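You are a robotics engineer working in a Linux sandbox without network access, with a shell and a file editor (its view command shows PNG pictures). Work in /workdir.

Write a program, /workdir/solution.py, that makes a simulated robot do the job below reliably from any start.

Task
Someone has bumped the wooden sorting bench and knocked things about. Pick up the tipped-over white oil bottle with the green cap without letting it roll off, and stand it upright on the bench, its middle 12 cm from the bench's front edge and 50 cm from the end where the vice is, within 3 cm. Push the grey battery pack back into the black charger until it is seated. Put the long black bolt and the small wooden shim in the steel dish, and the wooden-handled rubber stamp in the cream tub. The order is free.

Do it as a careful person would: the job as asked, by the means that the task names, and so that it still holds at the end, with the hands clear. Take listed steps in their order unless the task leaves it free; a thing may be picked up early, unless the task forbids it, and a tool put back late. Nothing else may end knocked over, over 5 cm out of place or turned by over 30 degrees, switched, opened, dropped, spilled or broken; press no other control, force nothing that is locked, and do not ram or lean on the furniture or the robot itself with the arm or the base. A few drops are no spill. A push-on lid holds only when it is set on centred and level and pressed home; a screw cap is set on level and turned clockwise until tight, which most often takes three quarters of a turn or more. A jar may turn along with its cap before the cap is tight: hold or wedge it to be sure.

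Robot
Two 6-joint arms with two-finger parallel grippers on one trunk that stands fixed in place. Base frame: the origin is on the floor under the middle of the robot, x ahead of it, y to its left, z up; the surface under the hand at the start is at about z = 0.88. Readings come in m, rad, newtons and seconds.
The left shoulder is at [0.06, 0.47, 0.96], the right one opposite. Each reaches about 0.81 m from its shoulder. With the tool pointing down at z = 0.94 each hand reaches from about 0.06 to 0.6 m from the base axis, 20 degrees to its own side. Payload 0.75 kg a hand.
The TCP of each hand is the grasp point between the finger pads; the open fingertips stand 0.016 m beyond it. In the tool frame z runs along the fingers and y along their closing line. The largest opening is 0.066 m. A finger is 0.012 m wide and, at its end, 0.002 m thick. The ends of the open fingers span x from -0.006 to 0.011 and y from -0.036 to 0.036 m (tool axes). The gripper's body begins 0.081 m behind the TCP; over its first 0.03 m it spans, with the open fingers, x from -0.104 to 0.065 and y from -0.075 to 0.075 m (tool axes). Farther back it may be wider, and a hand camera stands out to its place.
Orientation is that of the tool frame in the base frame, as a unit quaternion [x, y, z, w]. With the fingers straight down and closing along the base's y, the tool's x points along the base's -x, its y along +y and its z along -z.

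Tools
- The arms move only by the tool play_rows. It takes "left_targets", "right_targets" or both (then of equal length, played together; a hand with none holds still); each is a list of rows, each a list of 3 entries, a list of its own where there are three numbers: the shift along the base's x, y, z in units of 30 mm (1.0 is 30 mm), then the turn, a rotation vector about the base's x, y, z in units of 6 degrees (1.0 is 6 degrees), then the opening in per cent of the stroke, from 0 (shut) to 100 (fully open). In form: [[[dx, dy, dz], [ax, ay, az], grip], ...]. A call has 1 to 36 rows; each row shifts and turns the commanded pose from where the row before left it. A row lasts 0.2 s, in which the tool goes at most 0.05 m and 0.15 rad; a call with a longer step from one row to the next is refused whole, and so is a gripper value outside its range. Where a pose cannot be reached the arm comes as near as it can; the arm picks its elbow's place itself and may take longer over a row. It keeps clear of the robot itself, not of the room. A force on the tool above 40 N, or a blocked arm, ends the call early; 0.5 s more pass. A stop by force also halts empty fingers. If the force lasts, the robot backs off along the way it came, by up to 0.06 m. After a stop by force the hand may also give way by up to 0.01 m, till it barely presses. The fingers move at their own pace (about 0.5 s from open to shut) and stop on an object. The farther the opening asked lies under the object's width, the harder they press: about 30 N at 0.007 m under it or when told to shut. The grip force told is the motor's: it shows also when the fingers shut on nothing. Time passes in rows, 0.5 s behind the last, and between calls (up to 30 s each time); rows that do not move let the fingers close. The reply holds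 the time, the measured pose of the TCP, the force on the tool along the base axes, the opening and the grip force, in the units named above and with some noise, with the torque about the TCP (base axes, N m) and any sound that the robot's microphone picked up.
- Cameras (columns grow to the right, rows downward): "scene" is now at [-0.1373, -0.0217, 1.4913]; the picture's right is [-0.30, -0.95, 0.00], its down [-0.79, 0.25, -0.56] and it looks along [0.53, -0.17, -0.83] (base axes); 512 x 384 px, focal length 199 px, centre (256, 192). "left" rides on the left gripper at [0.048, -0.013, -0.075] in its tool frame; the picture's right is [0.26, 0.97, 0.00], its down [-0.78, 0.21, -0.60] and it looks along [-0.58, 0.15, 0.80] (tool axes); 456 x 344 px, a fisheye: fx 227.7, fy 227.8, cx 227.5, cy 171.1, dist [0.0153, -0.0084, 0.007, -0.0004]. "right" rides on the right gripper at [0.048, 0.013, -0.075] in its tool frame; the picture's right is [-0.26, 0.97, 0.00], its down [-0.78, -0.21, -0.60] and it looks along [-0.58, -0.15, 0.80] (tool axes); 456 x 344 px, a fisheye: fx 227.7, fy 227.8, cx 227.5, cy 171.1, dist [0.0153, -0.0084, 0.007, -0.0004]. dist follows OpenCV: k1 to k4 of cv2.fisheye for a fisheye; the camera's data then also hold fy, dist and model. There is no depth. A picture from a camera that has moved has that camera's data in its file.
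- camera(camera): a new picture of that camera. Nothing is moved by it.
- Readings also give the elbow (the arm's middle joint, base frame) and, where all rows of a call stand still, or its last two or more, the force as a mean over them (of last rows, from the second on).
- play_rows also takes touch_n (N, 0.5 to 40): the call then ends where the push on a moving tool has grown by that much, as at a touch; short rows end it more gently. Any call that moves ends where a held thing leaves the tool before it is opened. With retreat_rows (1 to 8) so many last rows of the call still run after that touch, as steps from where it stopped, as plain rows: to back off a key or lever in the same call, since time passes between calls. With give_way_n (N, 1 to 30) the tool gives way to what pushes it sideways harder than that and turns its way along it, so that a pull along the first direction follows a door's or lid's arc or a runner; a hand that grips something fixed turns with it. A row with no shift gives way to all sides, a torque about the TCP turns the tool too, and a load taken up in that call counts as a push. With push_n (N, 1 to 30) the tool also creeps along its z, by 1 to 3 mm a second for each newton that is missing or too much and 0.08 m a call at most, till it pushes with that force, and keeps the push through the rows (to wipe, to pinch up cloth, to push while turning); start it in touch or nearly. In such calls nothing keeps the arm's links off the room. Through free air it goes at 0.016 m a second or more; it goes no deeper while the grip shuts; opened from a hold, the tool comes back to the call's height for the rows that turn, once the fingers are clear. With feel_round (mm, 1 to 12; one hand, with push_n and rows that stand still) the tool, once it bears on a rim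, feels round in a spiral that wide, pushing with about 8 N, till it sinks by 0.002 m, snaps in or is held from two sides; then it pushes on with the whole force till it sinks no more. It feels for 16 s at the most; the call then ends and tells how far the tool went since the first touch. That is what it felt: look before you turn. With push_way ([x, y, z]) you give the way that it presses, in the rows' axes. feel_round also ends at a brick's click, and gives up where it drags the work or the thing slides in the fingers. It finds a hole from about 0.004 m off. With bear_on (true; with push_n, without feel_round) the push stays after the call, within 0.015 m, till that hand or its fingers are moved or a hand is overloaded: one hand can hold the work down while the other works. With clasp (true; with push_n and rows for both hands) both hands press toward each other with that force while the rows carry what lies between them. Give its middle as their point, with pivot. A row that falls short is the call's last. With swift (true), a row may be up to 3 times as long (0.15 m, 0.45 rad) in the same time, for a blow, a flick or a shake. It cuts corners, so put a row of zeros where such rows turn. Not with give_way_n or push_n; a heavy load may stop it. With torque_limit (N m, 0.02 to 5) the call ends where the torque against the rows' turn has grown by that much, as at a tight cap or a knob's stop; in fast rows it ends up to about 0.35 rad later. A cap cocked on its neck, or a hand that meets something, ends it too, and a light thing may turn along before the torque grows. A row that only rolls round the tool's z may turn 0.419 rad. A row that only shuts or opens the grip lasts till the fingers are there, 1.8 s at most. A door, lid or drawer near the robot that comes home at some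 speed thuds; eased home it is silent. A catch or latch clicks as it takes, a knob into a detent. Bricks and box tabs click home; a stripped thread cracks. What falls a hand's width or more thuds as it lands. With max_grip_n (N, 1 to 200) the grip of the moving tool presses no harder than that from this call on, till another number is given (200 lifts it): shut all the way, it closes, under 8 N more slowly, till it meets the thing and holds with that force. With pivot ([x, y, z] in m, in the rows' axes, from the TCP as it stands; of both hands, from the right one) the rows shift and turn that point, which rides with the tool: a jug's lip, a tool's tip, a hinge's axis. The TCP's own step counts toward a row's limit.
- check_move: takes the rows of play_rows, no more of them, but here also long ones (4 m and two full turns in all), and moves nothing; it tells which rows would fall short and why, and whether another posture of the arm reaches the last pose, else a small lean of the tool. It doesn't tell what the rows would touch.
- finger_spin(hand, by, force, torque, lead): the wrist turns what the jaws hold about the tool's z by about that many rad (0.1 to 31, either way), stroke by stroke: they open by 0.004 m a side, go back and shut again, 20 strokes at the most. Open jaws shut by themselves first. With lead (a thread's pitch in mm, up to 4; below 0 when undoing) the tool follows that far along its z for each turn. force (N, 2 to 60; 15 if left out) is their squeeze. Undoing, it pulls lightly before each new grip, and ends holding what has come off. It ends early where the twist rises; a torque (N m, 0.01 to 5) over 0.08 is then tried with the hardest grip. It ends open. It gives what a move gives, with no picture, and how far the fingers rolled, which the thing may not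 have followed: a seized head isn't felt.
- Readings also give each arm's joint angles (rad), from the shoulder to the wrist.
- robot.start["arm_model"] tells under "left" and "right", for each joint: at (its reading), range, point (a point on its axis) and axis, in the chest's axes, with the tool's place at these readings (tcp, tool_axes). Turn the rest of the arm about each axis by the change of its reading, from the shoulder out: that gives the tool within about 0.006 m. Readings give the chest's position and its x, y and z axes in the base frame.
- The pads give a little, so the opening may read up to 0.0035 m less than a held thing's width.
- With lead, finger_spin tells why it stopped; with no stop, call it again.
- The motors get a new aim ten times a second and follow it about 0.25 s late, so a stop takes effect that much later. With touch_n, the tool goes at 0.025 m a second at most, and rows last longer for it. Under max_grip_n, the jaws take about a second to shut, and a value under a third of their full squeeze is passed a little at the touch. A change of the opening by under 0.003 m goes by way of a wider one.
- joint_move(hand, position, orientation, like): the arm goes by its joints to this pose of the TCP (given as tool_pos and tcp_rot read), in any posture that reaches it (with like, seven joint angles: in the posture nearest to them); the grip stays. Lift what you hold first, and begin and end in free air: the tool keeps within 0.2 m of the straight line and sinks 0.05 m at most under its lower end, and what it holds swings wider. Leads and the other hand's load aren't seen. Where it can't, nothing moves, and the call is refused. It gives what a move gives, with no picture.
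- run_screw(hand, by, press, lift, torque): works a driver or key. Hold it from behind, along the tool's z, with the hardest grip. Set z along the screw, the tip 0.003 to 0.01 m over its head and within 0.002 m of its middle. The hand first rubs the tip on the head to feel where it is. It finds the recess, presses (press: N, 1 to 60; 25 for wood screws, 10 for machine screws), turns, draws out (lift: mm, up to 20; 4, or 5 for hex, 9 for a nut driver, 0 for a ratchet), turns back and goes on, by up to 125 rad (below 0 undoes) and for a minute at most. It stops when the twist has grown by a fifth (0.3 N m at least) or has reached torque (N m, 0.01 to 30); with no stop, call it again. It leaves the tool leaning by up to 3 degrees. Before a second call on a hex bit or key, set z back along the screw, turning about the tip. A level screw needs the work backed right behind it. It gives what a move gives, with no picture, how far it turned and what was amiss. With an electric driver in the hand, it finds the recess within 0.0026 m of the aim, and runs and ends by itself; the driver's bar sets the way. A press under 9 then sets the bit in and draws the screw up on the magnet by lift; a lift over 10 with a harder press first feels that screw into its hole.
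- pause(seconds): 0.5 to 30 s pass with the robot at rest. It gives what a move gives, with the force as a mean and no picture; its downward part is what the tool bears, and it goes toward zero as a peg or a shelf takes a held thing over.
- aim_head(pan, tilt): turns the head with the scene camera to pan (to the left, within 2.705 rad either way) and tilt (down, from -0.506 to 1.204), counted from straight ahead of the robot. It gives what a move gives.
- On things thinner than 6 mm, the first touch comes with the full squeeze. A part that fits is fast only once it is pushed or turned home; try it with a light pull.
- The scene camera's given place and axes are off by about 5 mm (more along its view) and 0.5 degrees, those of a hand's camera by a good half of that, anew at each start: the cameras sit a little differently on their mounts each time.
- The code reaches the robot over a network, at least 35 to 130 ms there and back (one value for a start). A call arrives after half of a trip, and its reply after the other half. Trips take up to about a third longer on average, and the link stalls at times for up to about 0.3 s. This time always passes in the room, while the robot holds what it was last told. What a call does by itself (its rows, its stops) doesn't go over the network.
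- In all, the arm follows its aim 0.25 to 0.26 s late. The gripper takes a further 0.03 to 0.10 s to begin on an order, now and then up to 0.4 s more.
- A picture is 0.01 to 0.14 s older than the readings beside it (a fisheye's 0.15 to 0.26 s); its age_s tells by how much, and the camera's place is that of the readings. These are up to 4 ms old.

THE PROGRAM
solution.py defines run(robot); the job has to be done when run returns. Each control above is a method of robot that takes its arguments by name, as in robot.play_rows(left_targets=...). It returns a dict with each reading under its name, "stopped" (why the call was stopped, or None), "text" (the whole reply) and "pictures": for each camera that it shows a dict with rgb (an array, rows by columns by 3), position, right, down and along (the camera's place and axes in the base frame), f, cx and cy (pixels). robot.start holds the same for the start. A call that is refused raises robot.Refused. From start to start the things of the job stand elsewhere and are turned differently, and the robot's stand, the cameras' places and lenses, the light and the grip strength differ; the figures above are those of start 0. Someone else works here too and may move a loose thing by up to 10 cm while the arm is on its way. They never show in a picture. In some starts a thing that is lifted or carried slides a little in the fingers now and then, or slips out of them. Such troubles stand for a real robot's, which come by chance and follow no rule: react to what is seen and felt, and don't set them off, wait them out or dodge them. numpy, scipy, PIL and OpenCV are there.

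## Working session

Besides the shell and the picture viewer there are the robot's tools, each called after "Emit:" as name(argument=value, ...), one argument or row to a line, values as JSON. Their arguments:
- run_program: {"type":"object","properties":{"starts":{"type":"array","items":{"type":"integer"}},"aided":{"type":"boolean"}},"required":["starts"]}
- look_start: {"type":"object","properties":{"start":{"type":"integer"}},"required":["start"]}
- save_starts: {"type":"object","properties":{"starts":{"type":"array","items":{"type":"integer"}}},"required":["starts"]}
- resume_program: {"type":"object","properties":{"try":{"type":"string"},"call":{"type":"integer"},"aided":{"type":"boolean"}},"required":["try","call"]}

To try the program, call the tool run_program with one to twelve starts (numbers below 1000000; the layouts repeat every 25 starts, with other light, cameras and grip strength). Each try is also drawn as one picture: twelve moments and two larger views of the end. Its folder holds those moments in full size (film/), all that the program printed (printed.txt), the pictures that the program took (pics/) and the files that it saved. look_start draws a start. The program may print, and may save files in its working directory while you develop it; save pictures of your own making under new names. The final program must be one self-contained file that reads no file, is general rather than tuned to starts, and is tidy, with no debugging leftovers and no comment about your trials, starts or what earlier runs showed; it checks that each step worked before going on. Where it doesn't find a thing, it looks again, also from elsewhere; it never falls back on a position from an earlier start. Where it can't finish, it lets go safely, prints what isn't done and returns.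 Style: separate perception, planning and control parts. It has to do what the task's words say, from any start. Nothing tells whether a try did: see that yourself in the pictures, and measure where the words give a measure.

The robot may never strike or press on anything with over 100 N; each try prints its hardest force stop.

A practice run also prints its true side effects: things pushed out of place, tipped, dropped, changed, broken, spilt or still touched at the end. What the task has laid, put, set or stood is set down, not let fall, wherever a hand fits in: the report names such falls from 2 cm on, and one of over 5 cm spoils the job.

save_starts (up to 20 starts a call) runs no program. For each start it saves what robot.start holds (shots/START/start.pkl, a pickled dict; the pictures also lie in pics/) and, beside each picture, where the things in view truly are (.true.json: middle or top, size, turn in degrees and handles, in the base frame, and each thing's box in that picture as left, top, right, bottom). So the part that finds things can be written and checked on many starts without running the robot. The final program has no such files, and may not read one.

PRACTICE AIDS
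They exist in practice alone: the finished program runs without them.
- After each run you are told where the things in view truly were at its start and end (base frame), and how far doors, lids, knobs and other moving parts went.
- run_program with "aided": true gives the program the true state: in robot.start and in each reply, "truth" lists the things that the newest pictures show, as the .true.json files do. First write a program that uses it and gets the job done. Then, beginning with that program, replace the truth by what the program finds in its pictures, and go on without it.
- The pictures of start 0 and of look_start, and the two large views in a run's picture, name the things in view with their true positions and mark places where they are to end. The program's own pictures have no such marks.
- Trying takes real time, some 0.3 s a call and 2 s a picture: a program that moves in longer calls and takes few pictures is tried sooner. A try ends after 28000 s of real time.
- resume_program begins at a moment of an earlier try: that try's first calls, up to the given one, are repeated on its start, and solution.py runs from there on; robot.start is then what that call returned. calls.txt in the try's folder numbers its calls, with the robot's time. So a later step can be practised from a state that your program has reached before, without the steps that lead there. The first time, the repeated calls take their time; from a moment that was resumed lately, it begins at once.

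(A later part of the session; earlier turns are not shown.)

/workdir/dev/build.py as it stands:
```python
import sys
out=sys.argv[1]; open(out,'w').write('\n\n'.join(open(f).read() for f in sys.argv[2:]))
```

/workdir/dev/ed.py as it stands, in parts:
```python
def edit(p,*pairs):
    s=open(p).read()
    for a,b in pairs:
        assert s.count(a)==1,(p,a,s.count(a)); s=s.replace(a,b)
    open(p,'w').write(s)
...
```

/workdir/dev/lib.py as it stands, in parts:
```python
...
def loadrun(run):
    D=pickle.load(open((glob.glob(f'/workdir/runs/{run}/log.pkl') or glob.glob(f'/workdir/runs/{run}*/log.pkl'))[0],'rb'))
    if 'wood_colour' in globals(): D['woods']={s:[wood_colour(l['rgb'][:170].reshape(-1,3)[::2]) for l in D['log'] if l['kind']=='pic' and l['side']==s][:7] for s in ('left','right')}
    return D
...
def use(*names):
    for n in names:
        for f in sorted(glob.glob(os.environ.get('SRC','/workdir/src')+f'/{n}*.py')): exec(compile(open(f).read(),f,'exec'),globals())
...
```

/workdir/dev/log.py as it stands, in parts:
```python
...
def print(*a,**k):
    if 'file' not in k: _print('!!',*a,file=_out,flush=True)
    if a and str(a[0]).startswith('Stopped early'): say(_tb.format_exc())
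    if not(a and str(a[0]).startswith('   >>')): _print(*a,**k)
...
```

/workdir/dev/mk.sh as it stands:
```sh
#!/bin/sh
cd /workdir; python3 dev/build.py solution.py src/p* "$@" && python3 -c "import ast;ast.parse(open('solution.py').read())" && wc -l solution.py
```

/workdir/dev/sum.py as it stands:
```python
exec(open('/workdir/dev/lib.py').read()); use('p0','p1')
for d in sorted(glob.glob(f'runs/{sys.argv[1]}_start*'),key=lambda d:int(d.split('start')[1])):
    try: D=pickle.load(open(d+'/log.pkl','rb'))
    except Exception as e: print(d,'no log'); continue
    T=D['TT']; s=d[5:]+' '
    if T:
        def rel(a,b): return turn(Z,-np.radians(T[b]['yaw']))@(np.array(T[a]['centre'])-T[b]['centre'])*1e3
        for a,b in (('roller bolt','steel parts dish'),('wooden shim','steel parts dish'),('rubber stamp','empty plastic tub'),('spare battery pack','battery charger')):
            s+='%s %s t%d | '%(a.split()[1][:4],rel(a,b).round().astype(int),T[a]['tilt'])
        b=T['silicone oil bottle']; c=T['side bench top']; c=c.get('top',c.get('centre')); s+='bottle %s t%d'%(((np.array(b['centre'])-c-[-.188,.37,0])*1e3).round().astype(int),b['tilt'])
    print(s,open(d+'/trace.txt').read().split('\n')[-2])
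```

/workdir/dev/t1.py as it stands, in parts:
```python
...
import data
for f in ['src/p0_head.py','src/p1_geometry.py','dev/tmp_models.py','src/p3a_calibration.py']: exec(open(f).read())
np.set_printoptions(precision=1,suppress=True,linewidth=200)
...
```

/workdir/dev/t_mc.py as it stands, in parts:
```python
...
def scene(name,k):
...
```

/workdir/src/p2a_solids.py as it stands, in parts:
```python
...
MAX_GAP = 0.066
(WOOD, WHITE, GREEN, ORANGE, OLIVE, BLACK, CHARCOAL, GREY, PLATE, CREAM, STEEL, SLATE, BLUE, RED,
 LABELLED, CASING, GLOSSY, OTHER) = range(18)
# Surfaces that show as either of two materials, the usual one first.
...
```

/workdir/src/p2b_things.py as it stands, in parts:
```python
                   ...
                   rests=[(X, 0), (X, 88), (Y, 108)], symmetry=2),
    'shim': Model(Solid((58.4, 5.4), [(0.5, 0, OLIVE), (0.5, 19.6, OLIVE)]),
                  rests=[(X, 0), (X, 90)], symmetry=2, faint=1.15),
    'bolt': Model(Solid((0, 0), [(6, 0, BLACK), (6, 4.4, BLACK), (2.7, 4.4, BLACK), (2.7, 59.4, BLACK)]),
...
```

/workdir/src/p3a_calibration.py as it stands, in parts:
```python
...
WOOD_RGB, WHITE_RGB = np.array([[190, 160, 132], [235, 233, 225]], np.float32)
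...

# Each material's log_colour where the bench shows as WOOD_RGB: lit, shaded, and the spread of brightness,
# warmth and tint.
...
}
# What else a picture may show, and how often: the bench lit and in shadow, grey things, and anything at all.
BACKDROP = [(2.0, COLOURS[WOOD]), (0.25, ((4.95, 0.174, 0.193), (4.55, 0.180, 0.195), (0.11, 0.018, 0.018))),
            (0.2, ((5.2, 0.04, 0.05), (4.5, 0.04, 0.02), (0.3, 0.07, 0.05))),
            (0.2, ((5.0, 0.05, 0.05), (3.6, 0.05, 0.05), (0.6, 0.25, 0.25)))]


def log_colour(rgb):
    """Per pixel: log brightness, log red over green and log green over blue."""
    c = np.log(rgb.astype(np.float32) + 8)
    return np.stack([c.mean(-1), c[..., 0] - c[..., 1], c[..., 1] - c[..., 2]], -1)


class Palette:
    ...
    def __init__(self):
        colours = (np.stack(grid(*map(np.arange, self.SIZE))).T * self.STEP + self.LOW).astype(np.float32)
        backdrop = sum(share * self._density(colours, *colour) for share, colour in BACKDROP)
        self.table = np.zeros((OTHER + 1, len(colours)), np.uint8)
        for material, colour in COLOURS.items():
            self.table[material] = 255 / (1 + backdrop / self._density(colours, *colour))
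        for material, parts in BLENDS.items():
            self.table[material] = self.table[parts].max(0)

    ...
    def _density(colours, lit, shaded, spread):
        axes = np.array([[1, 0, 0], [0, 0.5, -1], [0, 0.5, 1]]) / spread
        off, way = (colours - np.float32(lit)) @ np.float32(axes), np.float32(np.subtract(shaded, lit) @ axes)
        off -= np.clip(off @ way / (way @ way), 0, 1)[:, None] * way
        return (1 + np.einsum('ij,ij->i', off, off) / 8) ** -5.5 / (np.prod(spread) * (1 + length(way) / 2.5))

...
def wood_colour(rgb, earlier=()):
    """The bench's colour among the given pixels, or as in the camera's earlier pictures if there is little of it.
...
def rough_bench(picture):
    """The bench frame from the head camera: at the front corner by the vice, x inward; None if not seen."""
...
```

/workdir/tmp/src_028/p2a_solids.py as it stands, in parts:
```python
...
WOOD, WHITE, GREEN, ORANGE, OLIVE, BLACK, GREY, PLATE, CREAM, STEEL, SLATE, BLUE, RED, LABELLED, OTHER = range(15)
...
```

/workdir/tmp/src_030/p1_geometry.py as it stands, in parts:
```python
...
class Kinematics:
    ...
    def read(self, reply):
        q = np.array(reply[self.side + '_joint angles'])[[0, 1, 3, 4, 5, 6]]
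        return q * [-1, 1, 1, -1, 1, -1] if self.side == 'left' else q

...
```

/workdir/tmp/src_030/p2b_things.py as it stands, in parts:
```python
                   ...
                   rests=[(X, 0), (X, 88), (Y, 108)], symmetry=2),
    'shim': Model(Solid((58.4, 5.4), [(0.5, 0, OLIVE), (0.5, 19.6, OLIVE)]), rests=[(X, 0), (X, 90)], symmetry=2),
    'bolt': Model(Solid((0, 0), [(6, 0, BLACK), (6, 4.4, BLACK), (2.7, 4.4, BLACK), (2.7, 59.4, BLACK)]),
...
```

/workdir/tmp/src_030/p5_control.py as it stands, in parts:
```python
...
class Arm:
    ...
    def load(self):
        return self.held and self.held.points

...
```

```bash
cd /workdir; grep -n "WOOD\b" src/*.py | cut -c1-120; cat > tmp/e.py <<'EOF'
exec(open('dev/ed.py').read())
import re
s=open('src/p3a_calibration.py').read()
a=s.index("# Each material's log_colour"); b=s.index("# What else a picture may show")
new='''# The log_colours of the materials where the bench shows as WOOD_RGB: lit, shaded, and the spread of brightness,
# warmth and tint.
COLOURS = [
    (WHITE, (5.48, 0.010, 0.035), (4.90, 0.095, 0.120), (0.11, 0.024, 0.024)),
    (GREEN, (4.80, -0.45, 0.270), (4.30, -0.40, 0.260), (0.16, 0.075, 0.140)),
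    (ORANGE, (4.95, 0.245, 0.350), (4.30, 0.340, 0.460), (0.13, 0.035, 0.045)),
    (OLIVE, (4.90, 0.132, 0.182), (4.82, 0.134, 0.183), (0.06, 0.009, 0.012)),
    (OLIVE, (4.85, 0.135, 0.188), (4.00, 0.215, 0.275), (0.09, 0.019, 0.019)),
    (BLACK, (3.90, 0.130, 0.110), (2.90, 0.030, -0.02), (0.28, 0.095, 0.065)),
    (CHARCOAL, (4.40, 0.020, 0.000), (3.60, 0.040, 0.010), (0.16, 0.026, 0.026)),
    (GREY, (5.05, -0.015, -0.05), (4.45, 0.070, 0.055), (0.19, 0.024, 0.021)),
    (PLATE, (5.10, 0.015, -0.05), (4.55, 0.015, -0.055), (0.16, 0.018, 0.020)),
    (CREAM, (5.00, 0.060, 0.110), (4.15, 0.100, 0.150), (0.15, 0.026, 0.022)),
    (STEEL, (5.15, 0.020, 0.045), (4.35, 0.025, 0.050), (0.16, 0.020, 0.022)),
    (SLATE, (4.35, -0.035, -0.115), (3.75, 0.110, 0.040), (0.21, 0.042, 0.028)),
    (BLUE, (5.15, -0.07, -0.250), (4.40, -0.26, -0.690), (0.16, 0.050, 0.075)),
    (RED, (4.30, 0.620, 0.120), (3.40, 0.660, 0.150), (0.18, 0.090, 0.050)),
]
'''
c=s.index("def log_colour")
s=s[:a]+new+'''# What else a picture may show, and how often: the bench lit and in shadow, grey things, and anything at all.
BACKDROP = [
    (2.00, (5.24, 0.157, 0.167), (5.02, 0.171, 0.190), (0.07, 0.013, 0.016)),
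    (0.25, (4.95, 0.174, 0.193), (4.55, 0.180, 0.195), (0.11, 0.018, 0.018)),
    (0.20, (5.20, 0.040, 0.050), (4.50, 0.040, 0.020), (0.30, 0.070, 0.050)),
    (0.20, (5.00, 0.050, 0.050), (3.60, 0.050, 0.050), (0.60, 0.250, 0.250)),
]


'''+s[c:]
open('src/p3a_calibration.py','w').write(s)
edit('src/p3a_calibration.py',
('for share, colour in BACKDROP)','for share, *colour in BACKDROP)'),
('''        for material, colour in COLOURS.items():
            self.table[material] = 255 / (1 + backdrop / self._density(colours, *colour))
''','''        for material, *colour in COLOURS:
            likelihood = 255 / (1 + backdrop / self._density(colours, *colour))
            self.table[material] = np.maximum(self.table[material], likelihood)
'''))
edit('src/p2a_solids.py',('''(WOOD, WHITE, GREEN, ORANGE, OLIVE, BLACK, CHARCOAL, GREY, PLATE, CREAM, STEEL, SLATE, BLUE, RED,
 LABELLED, CASING, GLOSSY, OTHER) = range(18)''','''(WHITE, GREEN, ORANGE, OLIVE, BLACK, CHARCOAL, GREY, PLATE, CREAM, STEEL, SLATE, BLUE, RED,
 LABELLED, CASING, GLOSSY, OTHER) = range(17)'''))
EOF
python3 tmp/e.py; (timeout 550 python3 dev/t_fp.py shim 031_start400 031_start404 031_start406 030_start315 024_start212 024_start229 026_start260 > tmp/fp1.txt 2>&1 & timeout 550 python3 dev/t_fp.py shim 031_start401 031_start405 031_start403 030_start331 025_start216 025_start221 029_start302 > tmp/fp2.txt 2>&1; wait); cat tmp/fp1.txt tmp/fp2.txt
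```

```text
src/p2a_solids.py:9:(WOOD, WHITE, GREEN, ORANGE, OLIVE, BLACK, CHARCOAL, GREY, PLATE, CREAM, STEEL, SLATE, BLUE, RED,
src/p3a_calibration.py:11:    WOOD: ((5.24, 0.157, 0.167), (5.02, 0.171, 0.190), (0.07, 0.013, 0.016)),
src/p3a_calibration.py:27:BACKDROP = [(2.0, COLOURS[WOOD]), (0.25, ((4.95, 0.174, 0.193), (4.55, 0.180, 0.195), (0.11, 0
031_start400  shim true 0.82 ent 1.00 false [0.14 0.   0.   0.18 0.  ]
031_start404  shim true 0.66 ent 1.00 false [0.18 0.   0.   0.21 0.  ]
031_start406  shim true 0.97 ent 1.00 false [0.21 0.   0.   0.24 0.  ]
030_start315  shim true 0.98 ent 1.00 false [0.24 0.   0.   0.17 0.  ]
024_start212  shim true 0.89 ent 1.00 false [0.22 0.   0.   0.17 0.  ]
024_start229  shim true 0.81 ent 1.00 false [0.18 0.   0.   0.19 0.  ]
026_start260  shim true 0.74 ent 1.00 false [0.23 0.   0.   0.15 0.25]
031_start401  shim true 0.93 ent 1.00 false [0.19 0.   0.   0.2  0.  ]
031_start405  shim true 0.98 ent 1.00 false [0.23 0.   0.   0.23 0.  ]
031_start403  shim true 1.01 ent 1.00 false [0.44 0.   0.   0.16 0.  ]
030_start331  shim true 1.04 ent 1.00 false [0.31 0.   0.   0.26 0.  ]
025_start216  shim true 0.79 ent 1.00 false [0.13 0.   0.   0.14 0.  ]
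025_start221  shim true 0.78 ent 1.00 false [0.17 0.   0.   0.17 0.  ]
029_start302  shim true 0.97 ent 1.00 false [0.39 0.   0.   0.25 0.  ]
```

```bash
cd /workdir; cat > tmp/e.py <<'EOF'
exec(open('dev/ed.py').read())
edit('src/p2b_things.py',('''(0.5, 19.6, OLIVE)]),
                  rests=[(X, 0), (X, 90)], symmetry=2, faint=1.15),''','''(0.5, 19.6, OLIVE)]), rests=[(X, 0), (X, 90)], symmetry=2),'''))
EOF
python3 tmp/e.py; (CAL=1 timeout 570 python3 dev/t_gain.py "=;295,240,185;270,245,225;105,88,72" 031_start404 > tmp/g1.txt 2>&1 & CAL=1 timeout 570 python3 dev/t_gain.py "=;310,255,205;100,90,80" 031_start405 031_start402 > tmp/g2.txt 2>&1; wait); cat tmp/g1.txt tmp/g2.txt
cat > dev/t_rough.py <<'EOF'
exec(open('/workdir/dev/lib.py').read()); use('p0','p1','p2','p3')
import json
E={}
for d in sorted(glob.glob('runs/03*')+glob.glob('runs/026*')):
    D=loadrun(d[5:]); f=sorted(f for f in glob.glob(d+'/pics/*scene.png') if '/000_' not in f)[0]; j=json.load(open(f[:-4]+'.json')); rgb=cv2.imread(f)[...,::-1]
    pic={k:j[k] for k in ('position','right','down','along','f','cx','cy')}; w=wood_colour(rgb[150:300].reshape(-1,3))
    for spec in ('=','295,240,185','270,245,225','310,255,205','100,85,70'):
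        im=rgb if spec=='=' else np.clip(rgb*(np.array(eval(spec))/w),0,255).astype(np.uint8); b=rough_bench(dict(pic,rgb=im))
        E.setdefault(spec,[]).append([999,999] if b is None else (b-D['bench'])[:2,3]*1e3)
for k,v in E.items(): v=np.array(v); print(k,len(v),v.min(0),v.max(0),(np.abs(v)>40).any(1).sum())
EOF
python3 dev/t_rough.py
```

```text
031_start404 =            [172. 146. 117.] tied 1.00 campos 0.0 bench [ 0.  0. -0.]  bolt 0.77 dish 0.70 shim 0.59 stam 0.71 tub 0.65 batt 0.67 char 0.67 bott 0.74
031_start404 295,240,185  [279. 221. 171.] tied 0.89 campos 0.6 bench [ 1. -2. -0.]  bolt 0.75 dish 0.69 shim 0.47 stam 0.71 tub 0.62 batt 0.66 char 0.66 bott 0.69
031_start404 270,245,225  [255. 226. 206.] tied 0.91 campos 0.7 bench [ 3. -1. -3.]  bolt 0.73 dish 0.70 shim 0.65 stam 0.71 tub 0.68(4!) batt 0.64 char 0.65 bott 0.63
031_start404 105,88,72    [102.  84.  69.] tied 1.00 campos 0.3 bench [ 0.  0. -0.]  bolt 0.79 dish 0.70 shim 0.49 stam 0.71 tub 0.62 batt 0.68 char 0.64 bott 0.74
031_start405 =            [271. 216. 156.] tied 1.00 campos 0.3 bench [-0. -1.  1.]  bolt 0.82 dish 0.75 shim 0.83 stam 0.73(4!) tub 0.69 batt 0.74 char 1.05 bott 0.74
031_start405 310,255,205  [268. 233. 199.] tied 0.56 campos 3.0 bench [ 2.  4. -4.]  bolt 0.76(4!) dish 0.45(5!) shim 0.43(15!) stam 0.64(4!) tub 0.40(4!) batt 0.46(3!) char 0.94(5!) bott 0.65
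031_start405 100,90,80    [91. 84. 75.] tied 1.00 campos 0.5 bench [ 1.  0. -1.]  bolt 0.80 dish 0.69 shim 0.49 stam 0.63(3!) tub 0.62 batt 0.70 char 1.02 bott NONE
031_start402 =            [179. 147. 118.] tied 1.00 campos 0.0 bench [-0. -0.  0.]  bolt 0.86 dish 0.71 shim 0.77 stam 0.74 tub 0.70 batt 0.70 char 1.09 bott 0.75
031_start402 310,255,205  [227. 218. 172.] tied 0.00 campos 4.3 bench [  7. -21. -12.]  bolt NONE dish NONE shim NONE stam 0.44(4!) tub NONE batt NONE char 0.51(5!) bott 0.47(4!)
031_start402 100,90,80    [95. 85. 75.] tied 1.00 campos 0.1 bench [-0. -1.  0.]  bolt 0.85 dish 0.70 shim 0.72 stam 0.74 tub 0.70 batt 0.69 char 1.06 bott 0.75
= 24 [-48.94 -11.23] [-14.28  22.04] 4
295,240,185 24 [-81.77 -26.23] [ 90.72 650.8 ] 8
270,245,225 24 [-54.8  -66.23] [-14.28  10.67] 9
310,255,205 24 [-115.88 -409.5 ] [999. 999.] 18
100,85,70 24 [-41.19 -11.59] [-14.28  22.04] 2
```

```bash
cd /workdir; cat > tmp/c.py <<'EOF'
exec(open('/workdir/dev/lib.py').read()); use('p0','p1','p2','p3')
W=[]
for f in sorted(glob.glob('runs/0[123]*/pics/*scene.png')):
    if '/000_' in f: continue
    rgb=cv2.imread(f)[...,::-1]; W.append((*wood_colour(rgb[150:300].reshape(-1,3)),f))
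W={w[3].split('/')[1].split('_')[1]:w for w in W}.values(); A=np.array([w[:3] for w in W]); print(len(A),np.quantile(A,[0,.02,.16,.5,.84,.98,1],axis=0).T, np.log(A).std(0))
print(sorted(W)[-3:])
H=[]
for f in sorted(glob.glob('shots/*/pics/*left.png')+glob.glob('shots/*/pics/*right.png')+glob.glob('runs/0[123]*/pics/000_*t.png')):
    rgb=cv2.imread(f)[...,::-1]; H.append(wood_colour(rgb[:170].reshape(-1,3)[::3]))
H=np.unique(np.array(H),axis=0); print(len(H),np.quantile(H,[0,.02,.16,.5,.84,.98,1],axis=0).T,np.log(H).std(0))
EOF
python3 tmp/c.py
```

```text
76 [[144.   147.5  156.   171.   189.   205.5  219.72]
 [117.   121.5  128.   145.   159.   170.5  184.86]
 [ 76.    96.   103.   116.5  129.   137.   150.  ]] [0.09 0.1  0.11]
[(np.float64(202.0), np.float64(171.0), np.float64(134.0), 'runs/025_start254/pics/005_scene.png'), (np.float64(209.0), np.float64(167.0), np.float64(135.0), 'runs/024_start211/pics/005_scene.png'), (np.float64(219.71830985915494), np.float64(184.85915492957747), np.float64(150.0), 'runs/030_start319/pics/005_scene.png')]
225 [[ 84.    90.   138.68 168.   194.16 232.91 255.99]
 [ 84.    90.96 119.68 143.   163.16 195.75 205.27]
 [ 79.    81.48  98.84 116.   133.16 154.12 167.  ]] [0.21 0.17 0.15]
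```

```bash
cd /workdir; dev/mk.sh dev/log.py; awk 'length>120' src/*.py | wc -l
```

```text
2803 solution.py
0
```

Emit:
run_program(
  starts=[405,408,409,410,411,412,413,414],
  aided=true,
)

```text
start 405: the program ran to its end; ended at 591 s after 258 calls; force stops 0; side effects: none; picture: runs/032_start405/film.png
truly, at the start (base frame, m): battery charger middle [0.63, -0.225, 0.904], turned 6.0 degrees; roller bolt middle [0.482, 0.045, 0.884], turned -90.0 degrees; steel parts dish middle [0.638, -0.006, 0.901], turned -122.0 degrees; wooden shim middle [0.37, -0.179, 0.89], turned -65.0 degrees; silicone oil bottle middle [0.444, -0.337, 0.902], turned 2.0 degrees; side bench top top [0.638, -0.42, 0.88], turned -90.0 degrees; rubber stamp middle [0.45, -0.22, 0.919], turned -90.0 degrees; empty plastic tub middle [0.478, 0.171, 0.91], turned -64.0 degrees; spare battery pack middle [0.39, 0.03, 0.907], turned -90.0 degrees; vice jaw middle [0.333, 0.32, 0.95], slid to -0.0 (shut 0.0, open 0.08); vice screw bar middle [0.258, 0.32, 0.926], turned to -0.0 degrees (shut 0.0, open 200.0); lid middle [0.444, -0.394, 0.902], turned 2.0 degrees
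truly, at the end (base frame, m): battery charger middle [0.629, -0.225, 0.904], turned 6.0 degrees; roller bolt middle [0.627, -0.017, 0.898], turned 147.0 degrees; steel parts dish middle [0.638, -0.006, 0.901], turned -122.0 degrees; wooden shim middle [0.635, -0.007, 0.91], turned -43.0 degrees; silicone oil bottle middle [0.45, -0.053, 0.941], turned 0.0 degrees; side bench top top [0.638, -0.42, 0.88], turned -90.0 degrees; rubber stamp middle [0.48, 0.173, 0.923], turned 59.0 degrees; empty plastic tub middle [0.478, 0.171, 0.91], turned -64.0 degrees; ink pad middle [0.41, -0.58, 0.888], turned -90.0 degrees; motor test switch middle [0.53, -0.7, 0.951], turned to 0.0 degrees (shut 0.0, open 60.0); vice screw bar middle [0.258, 0.32, 0.926], turned to -0.0 degrees (shut 0.0, open 200.0); vice jaw middle [0.333, 0.32, 0.95], slid to -0.0 (shut 0.0, open 0.08)
truly, parts that move: vice jaw slides from 0 (shut) to 80 (open) mm: -0 at the start, -0 to -0 on the way, -0 at the end; vice screw bar turns from 0 (shut) to 200 (open) degrees: -0 at the start, -0 to -0 on the way, -0 at the end; motor test switch turns from 0 (shut) to 60 (open) degrees: 0 at the start, 0 to 0 on the way, 0 at the end; top left small parts cabinet drawer slides from 0 (shut) to 125 (open) mm: 0 at the start, 0 to 0 on the way, 0 at the end; top second small parts cabinet drawer slides from 0 (shut) to 125 (open) mm: 0 at the start, 0 to 0 on the way, 0 at the end; second left small parts cabinet drawer slides from 0 (shut) to 125 (open) mm: 0 at the start, 0 to 0 on the way, 0 at the end; second second small parts cabinet drawer slides from 0 (shut) to 125 (open) mm: 0 at the start, 0 to 0 on the way, 0 at the end; top third small parts cabinet drawer slides from 0 (shut) to 125 (open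) mm: 0 at the start, 0 to 0 on the way, 0 at the end

start 408: the program ran to its end; ended at 525 s after 238 calls; force stops 0; side effects: none; picture: runs/032_start408/film.png
truly, at the start (base frame, m): battery charger middle [0.681, -0.219, 0.904], turned 180.0 degrees; roller bolt middle [0.432, -0.005, 0.884], turned -90.0 degrees; steel parts dish middle [0.54, -0.03, 0.901], turned -90.0 degrees; wooden shim middle [0.35, -0.183, 0.89], turned -168.0 degrees; silicone oil bottle middle [0.394, -0.387, 0.902], turned 2.0 degrees; side bench top top [0.588, -0.47, 0.88], turned -90.0 degrees; rubber stamp middle [0.4, -0.269, 0.919], turned -90.0 degrees; empty plastic tub middle [0.386, 0.097, 0.91], turned 15.0 degrees; vice jaw middle [0.283, 0.27, 0.95], slid to -0.0 (shut 0.0, open 0.08); vice screw bar middle [0.208, 0.27, 0.926], turned to -0.0 degrees (shut 0.0, open 200.0); spare battery pack middle [0.34, -0.02, 0.907], turned -90.0 degrees
truly, at the end (base frame, m): battery charger middle [0.682, -0.219, 0.904], turned -180.0 degrees; roller bolt middle [0.528, -0.043, 0.899], turned -24.0 degrees; steel parts dish middle [0.54, -0.03, 0.901], turned -90.0 degrees; wooden shim middle [0.546, -0.039, 0.905], turned -145.0 degrees; silicone oil bottle middle [0.4, -0.102, 0.941], turned 15.0 degrees; side bench top top [0.588, -0.47, 0.88], turned -90.0 degrees; rubber stamp middle [0.388, 0.099, 0.923], turned 17.0 degrees; empty plastic tub middle [0.386, 0.097, 0.91], turned 15.0 degrees; ink pad middle [0.36, -0.63, 0.888], turned -90.0 degrees; motor test switch middle [0.48, -0.75, 0.951], turned to 0.0 degrees (shut 0.0, open 60.0); parts scale tare button middle [0.514, -0.505, 0.899], slid to -0.0 (shut 0.0, open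 0.002)
truly, parts that move: vice jaw slides from 0 (shut) to 80 (open) mm: -0 at the start, -0 to -0 on the way, -0 at the end; vice screw bar turns from 0 (shut) to 200 (open) degrees: -0 at the start, -0 to -0 on the way, -0 at the end; motor test switch turns from 0 (shut) to 60 (open) degrees: 0 at the start, 0 to 0 on the way, 0 at the end; second left small parts cabinet drawer slides from 0 (shut) to 125 (open) mm: 0 at the start, 0 to 0 on the way, 0 at the end; top left small parts cabinet drawer slides from 0 (shut) to 125 (open) mm: 0 at the start, 0 to 0 on the way, 0 at the end; second second small parts cabinet drawer slides from 0 (shut) to 125 (open) mm: 0 at the start, 0 to 0 on the way, 0 at the end; top right small parts cabinet drawer slides from 0 (shut) to 125 (open) mm: 0 at the start, 0 to 0 on the way, 0 at the end; second right small parts cabinet drawer slides from 0 (shut) to 125 (open) mm: 0 at the start, 0 to 0 on the way, 0 at the end
Starting the step afresh: the battery has slid to the fingertips.

start 409: the program ran to its end; ended at 539 s after 239 calls; force stops 0; side effects: none; picture: runs/032_start409/film.png
truly, at the start (base frame, m): battery charger middle [0.617, -0.087, 0.904], turned -87.0 degrees; roller bolt middle [0.482, 0.145, 0.884], turned -90.0 degrees; steel parts dish middle [0.681, 0.095, 0.901], turned -130.0 degrees; wooden shim middle [0.386, -0.038, 0.89], turned 166.0 degrees; silicone oil bottle middle [0.444, -0.237, 0.902], turned 2.0 degrees; side bench top top [0.638, -0.32, 0.88], turned -90.0 degrees; rubber stamp middle [0.45, -0.119, 0.919], turned -90.0 degrees; empty plastic tub middle [0.51, 0.274, 0.91], turned -155.0 degrees; spare battery pack middle [0.39, 0.13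, 0.907], turned -90.0 degrees; motor test switch middle [0.53, -0.6, 0.951], turned to 0.0 degrees (shut 0.0, open 60.0); ink pad middle [0.41, -0.48, 0.888], turned -90.0 degrees; vice jaw middle [0.333, 0.42, 0.95], slid to -0.0 (shut 0.0, open 0.08); vice screw bar middle [0.258, 0.42, 0.926], turned to -0.0 degrees (shut 0.0, open 200.0); yellow flywheel guard middle [0.621, -0.816, 0.97], turned to -0.0 degrees (shut 0.0, open 100.0); motor flywheel middle [0.645, -0.775, 0.95], turned to 0.0 degrees (shut 0.0, open 360.0)
truly, at the end (base frame, m): battery charger middle [0.618, -0.086, 0.904], turned -87.0 degrees; roller bolt middle [0.688, 0.089, 0.899], turned -130.0 degrees; steel parts dish middle [0.681, 0.095, 0.901], turned -130.0 degrees; wooden shim middle [0.689, 0.107, 0.904], turned 146.0 degrees; silicone oil bottle middle [0.451, 0.046, 0.941], turned 29.0 degrees; side bench top top [0.638, -0.32, 0.88], turned -90.0 degrees; rubber stamp middle [0.511, 0.271, 0.923], turned -17.0 degrees; empty plastic tub middle [0.51, 0.274, 0.91], turned -155.0 degrees; vice screw bar middle [0.258, 0.42, 0.926], turned to -0.0 degrees (shut 0.0, open 200.0); vice jaw middle [0.333, 0.42, 0.95], slid to -0.0 (shut 0.0, open 0.08); ink pad middle [0.41, -0.48, 0.888], turned -90.0 degrees; motor test switch middle [0.53, -0.6, 0.951], turned to 0.0 degrees (shut 0.0, open 60.0)
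truly, parts that move: motor test switch turns from 0 (shut) to 60 (open) degrees: 0 at the start, 0 to 0 on the way, 0 at the end; vice jaw slides from 0 (shut) to 80 (open) mm: -0 at the start, -0 to -0 on the way, -0 at the end; vice screw bar turns from 0 (shut) to 200 (open) degrees: -0 at the start, -0 to -0 on the way, -0 at the end; yellow flywheel guard turns from 0 (shut) to 100 (open) degrees: -0 at the start, -0 to -0 on the way, -0 at the end; motor flywheel turns from 0 (shut) to 360 (open) degrees: 0 at the start, 0 to 0 on the way, 0 at the end; second left small parts cabinet drawer slides from 0 (shut) to 125 (open) mm: 0 at the start, 0 to 0 on the way, 0 at the end; second second small parts cabinet drawer slides from 0 (shut) to 125 (open) mm: 0 at the start, 0 to 0 on the way, 0 at the end; top left small parts cabinet drawer slides from 0 (shut) to 125 (open) mm: 0 at the start, 0 to 0 on the way, 0 at the end

start 410: the program ran to its end; ended at 651 s after 271 calls; force stops 0; side effects: none; picture: runs/032_start410/film.png
truly, at the start (base frame, m): battery charger middle [0.688, -0.333, 0.92], turned 63.0 degrees; roller bolt middle [0.432, -0.005, 0.884], turned -90.0 degrees; steel parts dish middle [0.655, -0.061, 0.901], turned -48.0 degrees; wooden shim middle [0.352, -0.108, 0.89], turned -28.0 degrees; silicone oil bottle middle [0.394, -0.387, 0.902], turned 2.0 degrees; side bench top top [0.588, -0.47, 0.88], turned -90.0 degrees; rubber stamp middle [0.4, -0.269, 0.919], turned -90.0 degrees; empty plastic tub middle [0.501, 0.111, 0.91], turned 87.0 degrees; vice jaw middle [0.283, 0.27, 0.95], slid to -0.0 (shut 0.0, open 0.08); ink pad middle [0.36, -0.63, 0.888], turned -90.0 degrees; vice screw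 bar middle [0.208, 0.27, 0.926], turned to -0.0 degrees (shut 0.0, open 200.0); motor test switch middle [0.48, -0.75, 0.951], turned to 0.0 degrees (shut 0.0, open 60.0)
truly, at the end (base frame, m): battery charger middle [0.694, -0.321, 0.92], turned 77.0 degrees; roller bolt middle [0.65, -0.099, 0.899], turned -65.0 degrees; steel parts dish middle [0.655, -0.061, 0.901], turned -48.0 degrees; wooden shim middle [0.657, -0.063, 0.904], turned -155.0 degrees; silicone oil bottle middle [0.401, -0.101, 0.941], turned 104.0 degrees; side bench top top [0.588, -0.47, 0.88], turned -90.0 degrees; rubber stamp middle [0.502, 0.111, 0.923], turned 60.0 degrees; empty plastic tub middle [0.501, 0.111, 0.91], turned 87.0 degrees; ink pad middle [0.36, -0.63, 0.888], turned -90.0 degrees; motor test switch middle [0.48, -0.75, 0.951], turned to 0.0 degrees (shut 0.0, open 60.0); parts scale tare button middle [0.513, -0.505, 0.899], slid to -0.0 (shut 0.0, open 0.002); vice jaw middle [0.283, 0.27, 0.95], slid to -0.0 (shut 0.0, open 0.08)
truly, parts that move: vice jaw slides from 0 (shut) to 80 (open) mm: -0 at the start, -0 to -0 on the way, -0 at the end; vice screw bar turns from 0 (shut) to 200 (open) degrees: -0 at the start, -0 to -0 on the way, -0 at the end; motor test switch turns from 0 (shut) to 60 (open) degrees: 0 at the start, 0 to 0 on the way, 0 at the end; second left small parts cabinet drawer slides from 0 (shut) to 125 (open) mm: 0 at the start, 0 to 0 on the way, 0 at the end; top left small parts cabinet drawer slides from 0 (shut) to 125 (open) mm: 0 at the start, 0 to 0 on the way, 0 at the end; second second small parts cabinet drawer slides from 0 (shut) to 125 (open) mm: 0 at the start, 0 to 0 on the way, 0 at the end; top second small parts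 cabinet drawer slides from 0 (shut) to 125 (open) mm: 0 at the start, 0 to 0 on the way, 0 at the end; top right small parts cabinet drawer slides from 0 (shut) to 125 (open) mm: 0 at the start, 0 to 0 on the way, 0 at the end

start 411: the program ran to its end; ended at 487 s after 208 calls; force stops 0; side effects: none; picture: runs/032_start411/film.png
truly, at the start (base frame, m): battery charger middle [0.628, -0.218, 0.911], turned 138.0 degrees; roller bolt middle [0.382, -0.055, 0.884], turned -90.0 degrees; steel parts dish middle [0.601, -0.044, 0.901], turned 175.0 degrees; wooden shim middle [0.323, -0.242, 0.89], turned -8.0 degrees; silicone oil bottle middle [0.344, -0.437, 0.902], turned 2.0 degrees; side bench top top [0.538, -0.52, 0.88], turned -90.0 degrees; rubber stamp middle [0.35, -0.32, 0.919], turned -90.0 degrees; empty plastic tub middle [0.401, 0.064, 0.91], turned -78.0 degrees; lid middle [0.344, -0.494, 0.902], turned 2.0 degrees; spare battery pack middle [0.29, -0.07, 0.907], turned -90.0 degrees; vice jaw middle [0.233, 0.22, 0.95], slid to -0.0 (shut 0.0, open 0.08); vice screw bar middle [0.158, 0.22, 0.926], turned to -0.0 degrees (shut 0.0, open 200.0); parts scale middle [0.55, -0.5, 0.889], turned -90.0 degrees; battery charger cord middle [0.644, -0.243, 0.888]
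truly, at the end (base frame, m): battery charger middle [0.626, -0.217, 0.91], turned 138.0 degrees; roller bolt middle [0.599, -0.045, 0.898], turned -52.0 degrees; steel parts dish middle [0.601, -0.044, 0.901], turned 175.0 degrees; wooden shim middle [0.586, -0.038, 0.909], turned -114.0 degrees; silicone oil bottle middle [0.35, -0.152, 0.941], turned 149.0 degrees; side bench top top [0.538, -0.52, 0.88], turned -90.0 degrees; rubber stamp middle [0.4, 0.066, 0.923], turned 165.0 degrees; empty plastic tub middle [0.401, 0.064, 0.91], turned -78.0 degrees; ink pad middle [0.31, -0.68, 0.888], turned -90.0 degrees; motor test switch middle [0.43, -0.8, 0.951], turned to 0.0 degrees (shut 0.0, open 60.0); parts scale tare button middle [0.464, -0.555, 0.899], slid to -0.0 (shut 0.0, open 0.002)
truly, parts that move: vice jaw slides from 0 (shut) to 80 (open) mm: -0 at the start, -0 to -0 on the way, -0 at the end; vice screw bar turns from 0 (shut) to 200 (open) degrees: -0 at the start, -0 to -0 on the way, -0 at the end; motor test switch turns from 0 (shut) to 60 (open) degrees: 0 at the start, 0 to 0 on the way, 0 at the end; second left small parts cabinet drawer slides from 0 (shut) to 125 (open) mm: 0 at the start, 0 to 0 on the way, 0 at the end; second second small parts cabinet drawer slides from 0 (shut) to 125 (open) mm: 0 at the start, 0 to 0 on the way, 0 at the end; top left small parts cabinet drawer slides from 0 (shut) to 125 (open) mm: 0 at the start, 0 to 0 on the way, 0 at the end; top second small parts cabinet drawer slides from 0 (shut) to 125 (open) mm: 0 at the start, 0 to 0 on the way, 0 at the end; third left small parts cabinet drawer slides from 0 (shut) to 125 (open) mm: 0 at the start, 0 to 0 on the way, 0 at the end

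start 412: the program ran to its end; ended at 463 s after 201 calls; force stops 0; side effects: none; picture: runs/032_start412/film.png
truly, at the start (base frame, m): battery charger middle [0.646, -0.237, 0.904], turned 59.0 degrees; roller bolt middle [0.432, -0.005, 0.884], turned -90.0 degrees; steel parts dish middle [0.624, -0.054, 0.901], turned -67.0 degrees; wooden shim middle [0.343, -0.147, 0.89], turned -46.0 degrees; silicone oil bottle middle [0.394, -0.387, 0.902], turned 2.0 degrees; side bench top top [0.588, -0.47, 0.88], turned -90.0 degrees; rubber stamp middle [0.4, -0.27, 0.919], turned -90.0 degrees; empty plastic tub middle [0.493, 0.127, 0.91], turned -102.0 degrees; vice jaw middle [0.283, 0.27, 0.95], slid to -0.0 (shut 0.0, open 0.08); ink pad middle [0.36, -0.63, 0.888], turned -90.0 degrees; vice screw bar middle [0.208, 0.27, 0.926], turned to -0.0 degrees (shut 0.0, open 200.0); motor test switch middle [0.48, -0.75, 0.951], turned to 0.0 degrees (shut 0.0, open 60.0); lid middle [0.394, -0.444, 0.902], turned 2.0 degrees
truly, at the end (base frame, m): battery charger middle [0.646, -0.238, 0.904], turned 59.0 degrees; roller bolt middle [0.624, -0.057, 0.898], turned -36.0 degrees; steel parts dish middle [0.624, -0.054, 0.901], turned -67.0 degrees; wooden shim middle [0.622, -0.055, 0.912], turned 29.0 degrees; silicone oil bottle middle [0.4, -0.099, 0.941], turned 89.0 degrees; side bench top top [0.588, -0.47, 0.88], turned -90.0 degrees; rubber stamp middle [0.495, 0.123, 0.923], turned -32.0 degrees; empty plastic tub middle [0.493, 0.127, 0.91], turned -102.0 degrees; ink pad middle [0.36, -0.63, 0.888], turned -90.0 degrees; motor test switch middle [0.48, -0.75, 0.951], turned to 0.0 degrees (shut 0.0, open 60.0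); parts scale tare button middle [0.514, -0.505, 0.899], slid to -0.0 (shut 0.0, open 0.002); vice jaw middle [0.283, 0.27, 0.95], slid to -0.0 (shut 0.0, open 0.08)
truly, parts that move: vice jaw slides from 0 (shut) to 80 (open) mm: -0 at the start, -0 to -0 on the way, -0 at the end; vice screw bar turns from 0 (shut) to 200 (open) degrees: -0 at the start, -0 to -0 on the way, -0 at the end; motor test switch turns from 0 (shut) to 60 (open) degrees: 0 at the start, 0 to 0 on the way, 0 at the end; second left small parts cabinet drawer slides from 0 (shut) to 125 (open) mm: 0 at the start, 0 to 0 on the way, 0 at the end; top left small parts cabinet drawer slides from 0 (shut) to 125 (open) mm: 0 at the start, 0 to 0 on the way, 0 at the end; second second small parts cabinet drawer slides from 0 (shut) to 125 (open) mm: 0 at the start, 0 to 0 on the way, 0 at the end; top second small parts cabinet drawer slides from 0 (shut) to 125 (open) mm: 0 at the start, 0 to 0 on the way, 0 at the end; top right small parts cabinet drawer slides from 0 (shut) to 125 (open) mm: 0 at the start, 0 to 0 on the way, 0 at the end

start 413: the program ran to its end; ended at 474 s after 217 calls; force stops 3, the hardest at 40 N; side effects: none; picture: runs/032_start413/film.png
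truly, at the start (base frame, m): battery charger middle [0.575, -0.217, 0.911], turned -129.0 degrees; roller bolt middle [0.432, -0.005, 0.884], turned -90.0 degrees; steel parts dish middle [0.592, -0.037, 0.901], turned -165.0 degrees; wooden shim middle [0.332, -0.167, 0.89], turned -28.0 degrees; silicone oil bottle middle [0.394, -0.387, 0.902], turned 2.0 degrees; side bench top top [0.588, -0.47, 0.88], turned -90.0 degrees; rubber stamp middle [0.4, -0.27, 0.919], turned -90.0 degrees; empty plastic tub middle [0.459, 0.157, 0.91], turned 38.0 degrees; vice jaw middle [0.283, 0.27, 0.95], slid to -0.0 (shut 0.0, open 0.08); vice screw bar middle [0.208, 0.27, 0.926], turned to -0.0 degrees (shut 0.0, open 200.0); spare battery pack middle [0.34, -0.02, 0.907], turned -90.0 degrees; lid middle [0.394, -0.444, 0.902], turned 2.0 degrees
truly, at the end (base frame, m): battery charger middle [0.574, -0.218, 0.909], turned -129.0 degrees; roller bolt middle [0.587, -0.038, 0.898], turned -51.0 degrees; steel parts dish middle [0.592, -0.037, 0.901], turned -165.0 degrees; wooden shim middle [0.593, -0.047, 0.908], turned 15.0 degrees; silicone oil bottle middle [0.401, -0.102, 0.941], turned 150.0 degrees; side bench top top [0.588, -0.47, 0.88], turned -90.0 degrees; rubber stamp middle [0.474, 0.166, 0.923], turned -32.0 degrees; empty plastic tub middle [0.466, 0.159, 0.91], turned 42.0 degrees; ink pad middle [0.36, -0.63, 0.888], turned -90.0 degrees; motor test switch middle [0.48, -0.75, 0.951], turned to 0.0 degrees (shut 0.0, open 60.0); parts scale tare button middle [0.514, -0.505, 0.899], slid to -0.0 (shut 0.0, open 0.002)
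truly, parts that move: vice jaw slides from 0 (shut) to 80 (open) mm: -0 at the start, -0 to -0 on the way, -0 at the end; vice screw bar turns from 0 (shut) to 200 (open) degrees: -0 at the start, -0 to -0 on the way, -0 at the end; motor test switch turns from 0 (shut) to 60 (open) degrees: 0 at the start, 0 to 0 on the way, 0 at the end; second left small parts cabinet drawer slides from 0 (shut) to 125 (open) mm: 0 at the start, 0 to 0 on the way, 0 at the end; top left small parts cabinet drawer slides from 0 (shut) to 125 (open) mm: 0 at the start, 0 to 0 on the way, 0 at the end; second second small parts cabinet drawer slides from 0 (shut) to 125 (open) mm: 0 at the start, 0 to 0 on the way, 0 at the end; top second small parts cabinet drawer slides from 0 (shut) to 125 (open) mm: 0 at the start, 0 to 0 on the way, 0 at the end; top right small parts cabinet drawer slides from 0 (shut) to 125 (open) mm: 0 at the start, 0 to 0 on the way, 0 at the end

start 414: the program ran to its end; ended at 534 s after 233 calls; force stops 0; side effects: none; picture: runs/032_start414/film.png
truly, at the start (base frame, m): battery charger middle [0.6, -0.238, 0.904], turned 1.0 degrees; roller bolt middle [0.382, -0.055, 0.884], turned -90.0 degrees; steel parts dish middle [0.524, -0.07, 0.901], turned -90.0 degrees; wooden shim middle [0.291, -0.289, 0.89], turned 66.0 degrees; silicone oil bottle middle [0.344, -0.437, 0.902], turned 2.0 degrees; side bench top top [0.538, -0.52, 0.88], turned -90.0 degrees; rubber stamp middle [0.35, -0.319, 0.919], turned -90.0 degrees; empty plastic tub middle [0.407, 0.093, 0.91], turned 102.0 degrees; spare battery pack middle [0.29, -0.07, 0.907], turned -90.0 degrees; vice jaw middle [0.233, 0.22, 0.95], slid to -0.0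 (shut 0.0, open 0.08); vice screw bar middle [0.158, 0.22, 0.926], turned to -0.0 degrees (shut 0.0, open 200.0); lid middle [0.344, -0.494, 0.902], turned 2.0 degrees
truly, at the end (base frame, m): battery charger middle [0.599, -0.238, 0.904], turned 1.0 degrees; roller bolt middle [0.507, -0.082, 0.898], turned -43.0 degrees; steel parts dish middle [0.524, -0.07, 0.901], turned -90.0 degrees; wooden shim middle [0.523, -0.068, 0.909], turned 10.0 degrees; silicone oil bottle middle [0.35, -0.152, 0.941], turned 1.0 degrees; side bench top top [0.538, -0.52, 0.88], turned -90.0 degrees; rubber stamp middle [0.33, 0.073, 0.923], turned -150.0 degrees; empty plastic tub middle [0.332, 0.07, 0.91], turned 87.0 degrees; ink pad middle [0.31, -0.68, 0.888], turned -90.0 degrees; motor test switch middle [0.43, -0.8, 0.951], turned to 0.0 degrees (shut 0.0, open 60.0); parts scale tare button middle [0.464, -0.555, 0.899], slid to -0.0 (shut 0.0, open 0.002)
truly, parts that move: vice jaw slides from 0 (shut) to 80 (open) mm: -0 at the start, -0 to -0 on the way, -0 at the end; vice screw bar turns from 0 (shut) to 200 (open) degrees: -0 at the start, -0 to -0 on the way, -0 at the end; motor test switch turns from 0 (shut) to 60 (open) degrees: 0 at the start, 0 to 0 on the way, 0 at the end; second left small parts cabinet drawer slides from 0 (shut) to 125 (open) mm: 0 at the start, 0 to 0 on the way, 0 at the end; second second small parts cabinet drawer slides from 0 (shut) to 125 (open) mm: 0 at the start, 0 to 0 on the way, 0 at the end; top left small parts cabinet drawer slides from 0 (shut) to 125 (open) mm: 0 at the start, 0 to 0 on the way, 0 at the end; top second small parts cabinet drawer slides from 0 (shut) to 125 (open) mm: 0 at the start, 0 to 0 on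 the way, 0 at the end; third left small parts cabinet drawer slides from 0 (shut) to 125 (open) mm: 0 at the start, 0 to 0 on the way, 0 at the end
Starting the step afresh: the tub is not where it was.
```

```bash
cd /workdir; python3 dev/sum.py 032; grep -B12 -A8 "^   <.*force" runs/032_start413/trace.txt | cut -c1-200 | head -70; grep -n -B22 -A14 "slid to the" runs/032_start408/trace.txt | cut -c1-170
```

```text
032_start405 bolt [15 -3 -3] t86 | shim [ 2 -2  9] t7 | stam [-1  3 13] t0 | batt [ 0 19 23] t0 | bottle [ 0 -3 61] t0 calls 258 pics 87 real 513 t 590.6
032_start408 bolt [ 13 -12  -2] t86 | shim [9 6 4] t104 | stam [ 2  1 13] t0 | batt [ 0 20 23] t0 | bottle [ 0 -2 61] t0 calls 238 pics 84 real 493 t 524.7
032_start409 bolt [ 0  9 -2] t86 | shim [-14  -2   3] t59 | stam [ 0  3 13] t0 | batt [ 0 20 23] t0 | bottle [ 1 -4 61] t0 calls 239 pics 78 real 486 t 538.9
032_start410 bolt [ 25 -29  -2] t86 | shim [3 0 3] t0 | stam [ 0 -1 13] t0 | batt [-19  24   0] t90 | bottle [ 1 -1 61] t0 calls 271 pics 93 real 568 t 651.3
032_start411 bolt [ 2  1 -3] t86 | shim [15 -5  8] t11 | stam [-2 -1 13] t0 | batt [ 0 18 25] t5 | bottle [ 0 -2 61] t0 calls 208 pics 71 real 461 t 486.9
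032_start412 bolt [ 3 -1 -3] t87 | shim [ 0 -2 11] t8 | stam [ 3  3 13] t0 | batt [ 1 20 23] t0 | bottle [ 0  1 61] t0 calls 201 pics 73 real 448 t 462.7
032_start413 bolt [ 5  0 -3] t86 | shim [ 2 10  7] t23 | stam [11  0 13] t0 | batt [-1 19 24] t5 | bottle [ 1 -2 61] t0 calls 217 pics 73 real 458 t 474.4
032_start414 bolt [ 12 -17  -3] t86 | shim [-2 -1  8] t5 | stam [ 3  2 13] t0 | batt [-1 20 23] t0 | bottle [ 0 -2 61] t0 calls 233 pics 79 real 475 t 534.1
   look #44 corr [-0.8 -0.6  0.6 -1.4 -0.   0.3] stamp 0.2 (0.90)
   look #45 corr [-0.3 -0.8 -0.9 -2.7  2.1  1.1] stamp 0.3 (0.75)
   held stamp score 0.72  gap 29.5
   look #46 corr [-0.5 -1.2 -1.2 -2.   1.4 -0.5]
[127 t=294] carry tub right
   held stamp score 0.79 ('SLID', [1.1, 0.1, 3.0, -0.3, -0.3, 0.7]) gap 29.5
   look #47 corr [ 0.2  0.1  0.3 -0.6 -1.5  0.7] tub 10.7 (0.53)
   held stamp score 0.79  gap 29.5
   look #48 corr [ 0.2  0.4  0.7  3.6 -0.1  0.3] tub 7.9 (0.70)
   held stamp score 0.80  gap 29.5
   look #49 corr [ 0.8  0.2 -1.5 -1.1  1.8 -0.7] tub 0.5 (0.77)
[136 t=315] release right
   <138 play_rows> stopped in row 12 (right hand): the force on the tool passed its limit at 40 N (the readings are from after the stop); the commanded pose is now the measured one | []
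[139 t=320] inspect stamp right
   <141 play_rows> stopped in row 3 (right hand): the force on the tool passed its limit at 40 N (the readings are from after the stop); the commanded pose is now the measured one | []
   <142 play_rows> stopped in row 3 (right hand): the force on the tool passed its limit at 40 N (the readings are from after the stop); the commanded pose is now the measured one | []
   look #50 corr [ 0.5  0.3 -1.1 -1.7 -1.6  2.3]
   look #51 corr [ 0.3  0.2 -0.6 -1.   0.2  1.2] tub 12.7 (0.64) stamp 12.7 (0.09)
   confirm stamp 14.9 mm score 0.51
[146 t=329] plan
   plan battery right  cost 1.2 tilt 20 20 q2 1.41 1.13 open 66
[146 t=329] inspect charger right
   look #52 corr [ 0.2 -0.7 -0.2  0.8 -1.5 -2. ]
   look #53 corr [-0.4  0.1 -0.4 -2.6 -0.1  1.4]
82-   look #51 corr [ 0.  -0.7 -0.5  0.  -3.2 -1.8]
83-   look #52 corr [-1.1  0.4 -0.5  0.2  2.   1.5]
84-   confirm charger 1.9 mm score 0.98
85-[146 t=339] inspect battery right
86-   look #53 corr [ 0.1 -0.3 -0.1 -1.7 -0.   1.2]
87-   look #54 corr [ 0.1 -0.3 -0.5 -2.6 -0.1 -0.4]
88-   confirm battery 1.3 mm score 0.81
89-[150 t=351] plan
90-   plan battery right  cost 1.8 tilt 40 39 q2 1.72 0.98 open 66
91-[150 t=351] grip right
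92-   look #55 corr [ 0.3 -0.8 -0.5 -0.4 -0.2 -0.1] battery 0.6 (0.84)
93-   look #56 corr [ 0.4  0.2  0.3  1.7 -1.4  0.3] battery 0.8 (0.75)
94-   held battery score 0.67  gap 44.6
95-   look #57 corr [ 0.5 -0.3 -0.3  0.9  0.4 -0.7]
96-[159 t=366] seat charger right
97-[159 t=366] carry charger right
98-   held battery score 0.57 ('SLID', [4.3, 0.2, 7.6, 0.4, -84.5, -0.2]) gap 44.5
99-   look #58 corr [ 0.2 -0.1 -0.3 -0.6 -1.7 -2.2] charger 0.7 (1.14)
100-   held battery score 0.58 ('SLID', [1.6, 0.1, 2.1, 0.4, -1.8, -0.1]) gap 44.5
101-   look #59 corr [ 0.2 -0.9  0.3 -0.6 -2.  -3.8] charger 0.2 (1.03)
102-   held battery score 0.58  gap 44.5
103-   look #60 corr [-0.1  0.9 -0.7 -2.2 -1.4 -2.4] charger 0.3 (1.07)
104:!! Starting the step afresh: the battery has slid to the fingertips.
105-[165 t=379] free_hands
106-[165 t=379] put_aside right
107-[165 t=379] carry right
108-   held battery score 0.76  gap 44.5
109-   look #61 corr [ 0.2  0.1 -0.6 -1.8 -1.   0.3]
110-   held battery score 0.77  gap 44.5
111-   look #62 corr [ 1.1 -0.1 -0.1  0.3 -2.6 -0.3]
112-[170 t=390] release right
113-[172 t=394] plan
114-   plan battery right  cost 1.8 tilt 40 40 q2 1.65 0.99 open 66
115-[172 t=394] inspect charger right
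116-   look #63 corr [ 0.6 -0.9 -0.1 -1.6 -2.7 -2.8]
117-   look #64 corr [-0.2 -1.2 -0.7  1.3  0.1 -0.9]
118-   look #65 corr [ 0.1 -0.3 -0.3 -0.1  0.2 -2.1]
```

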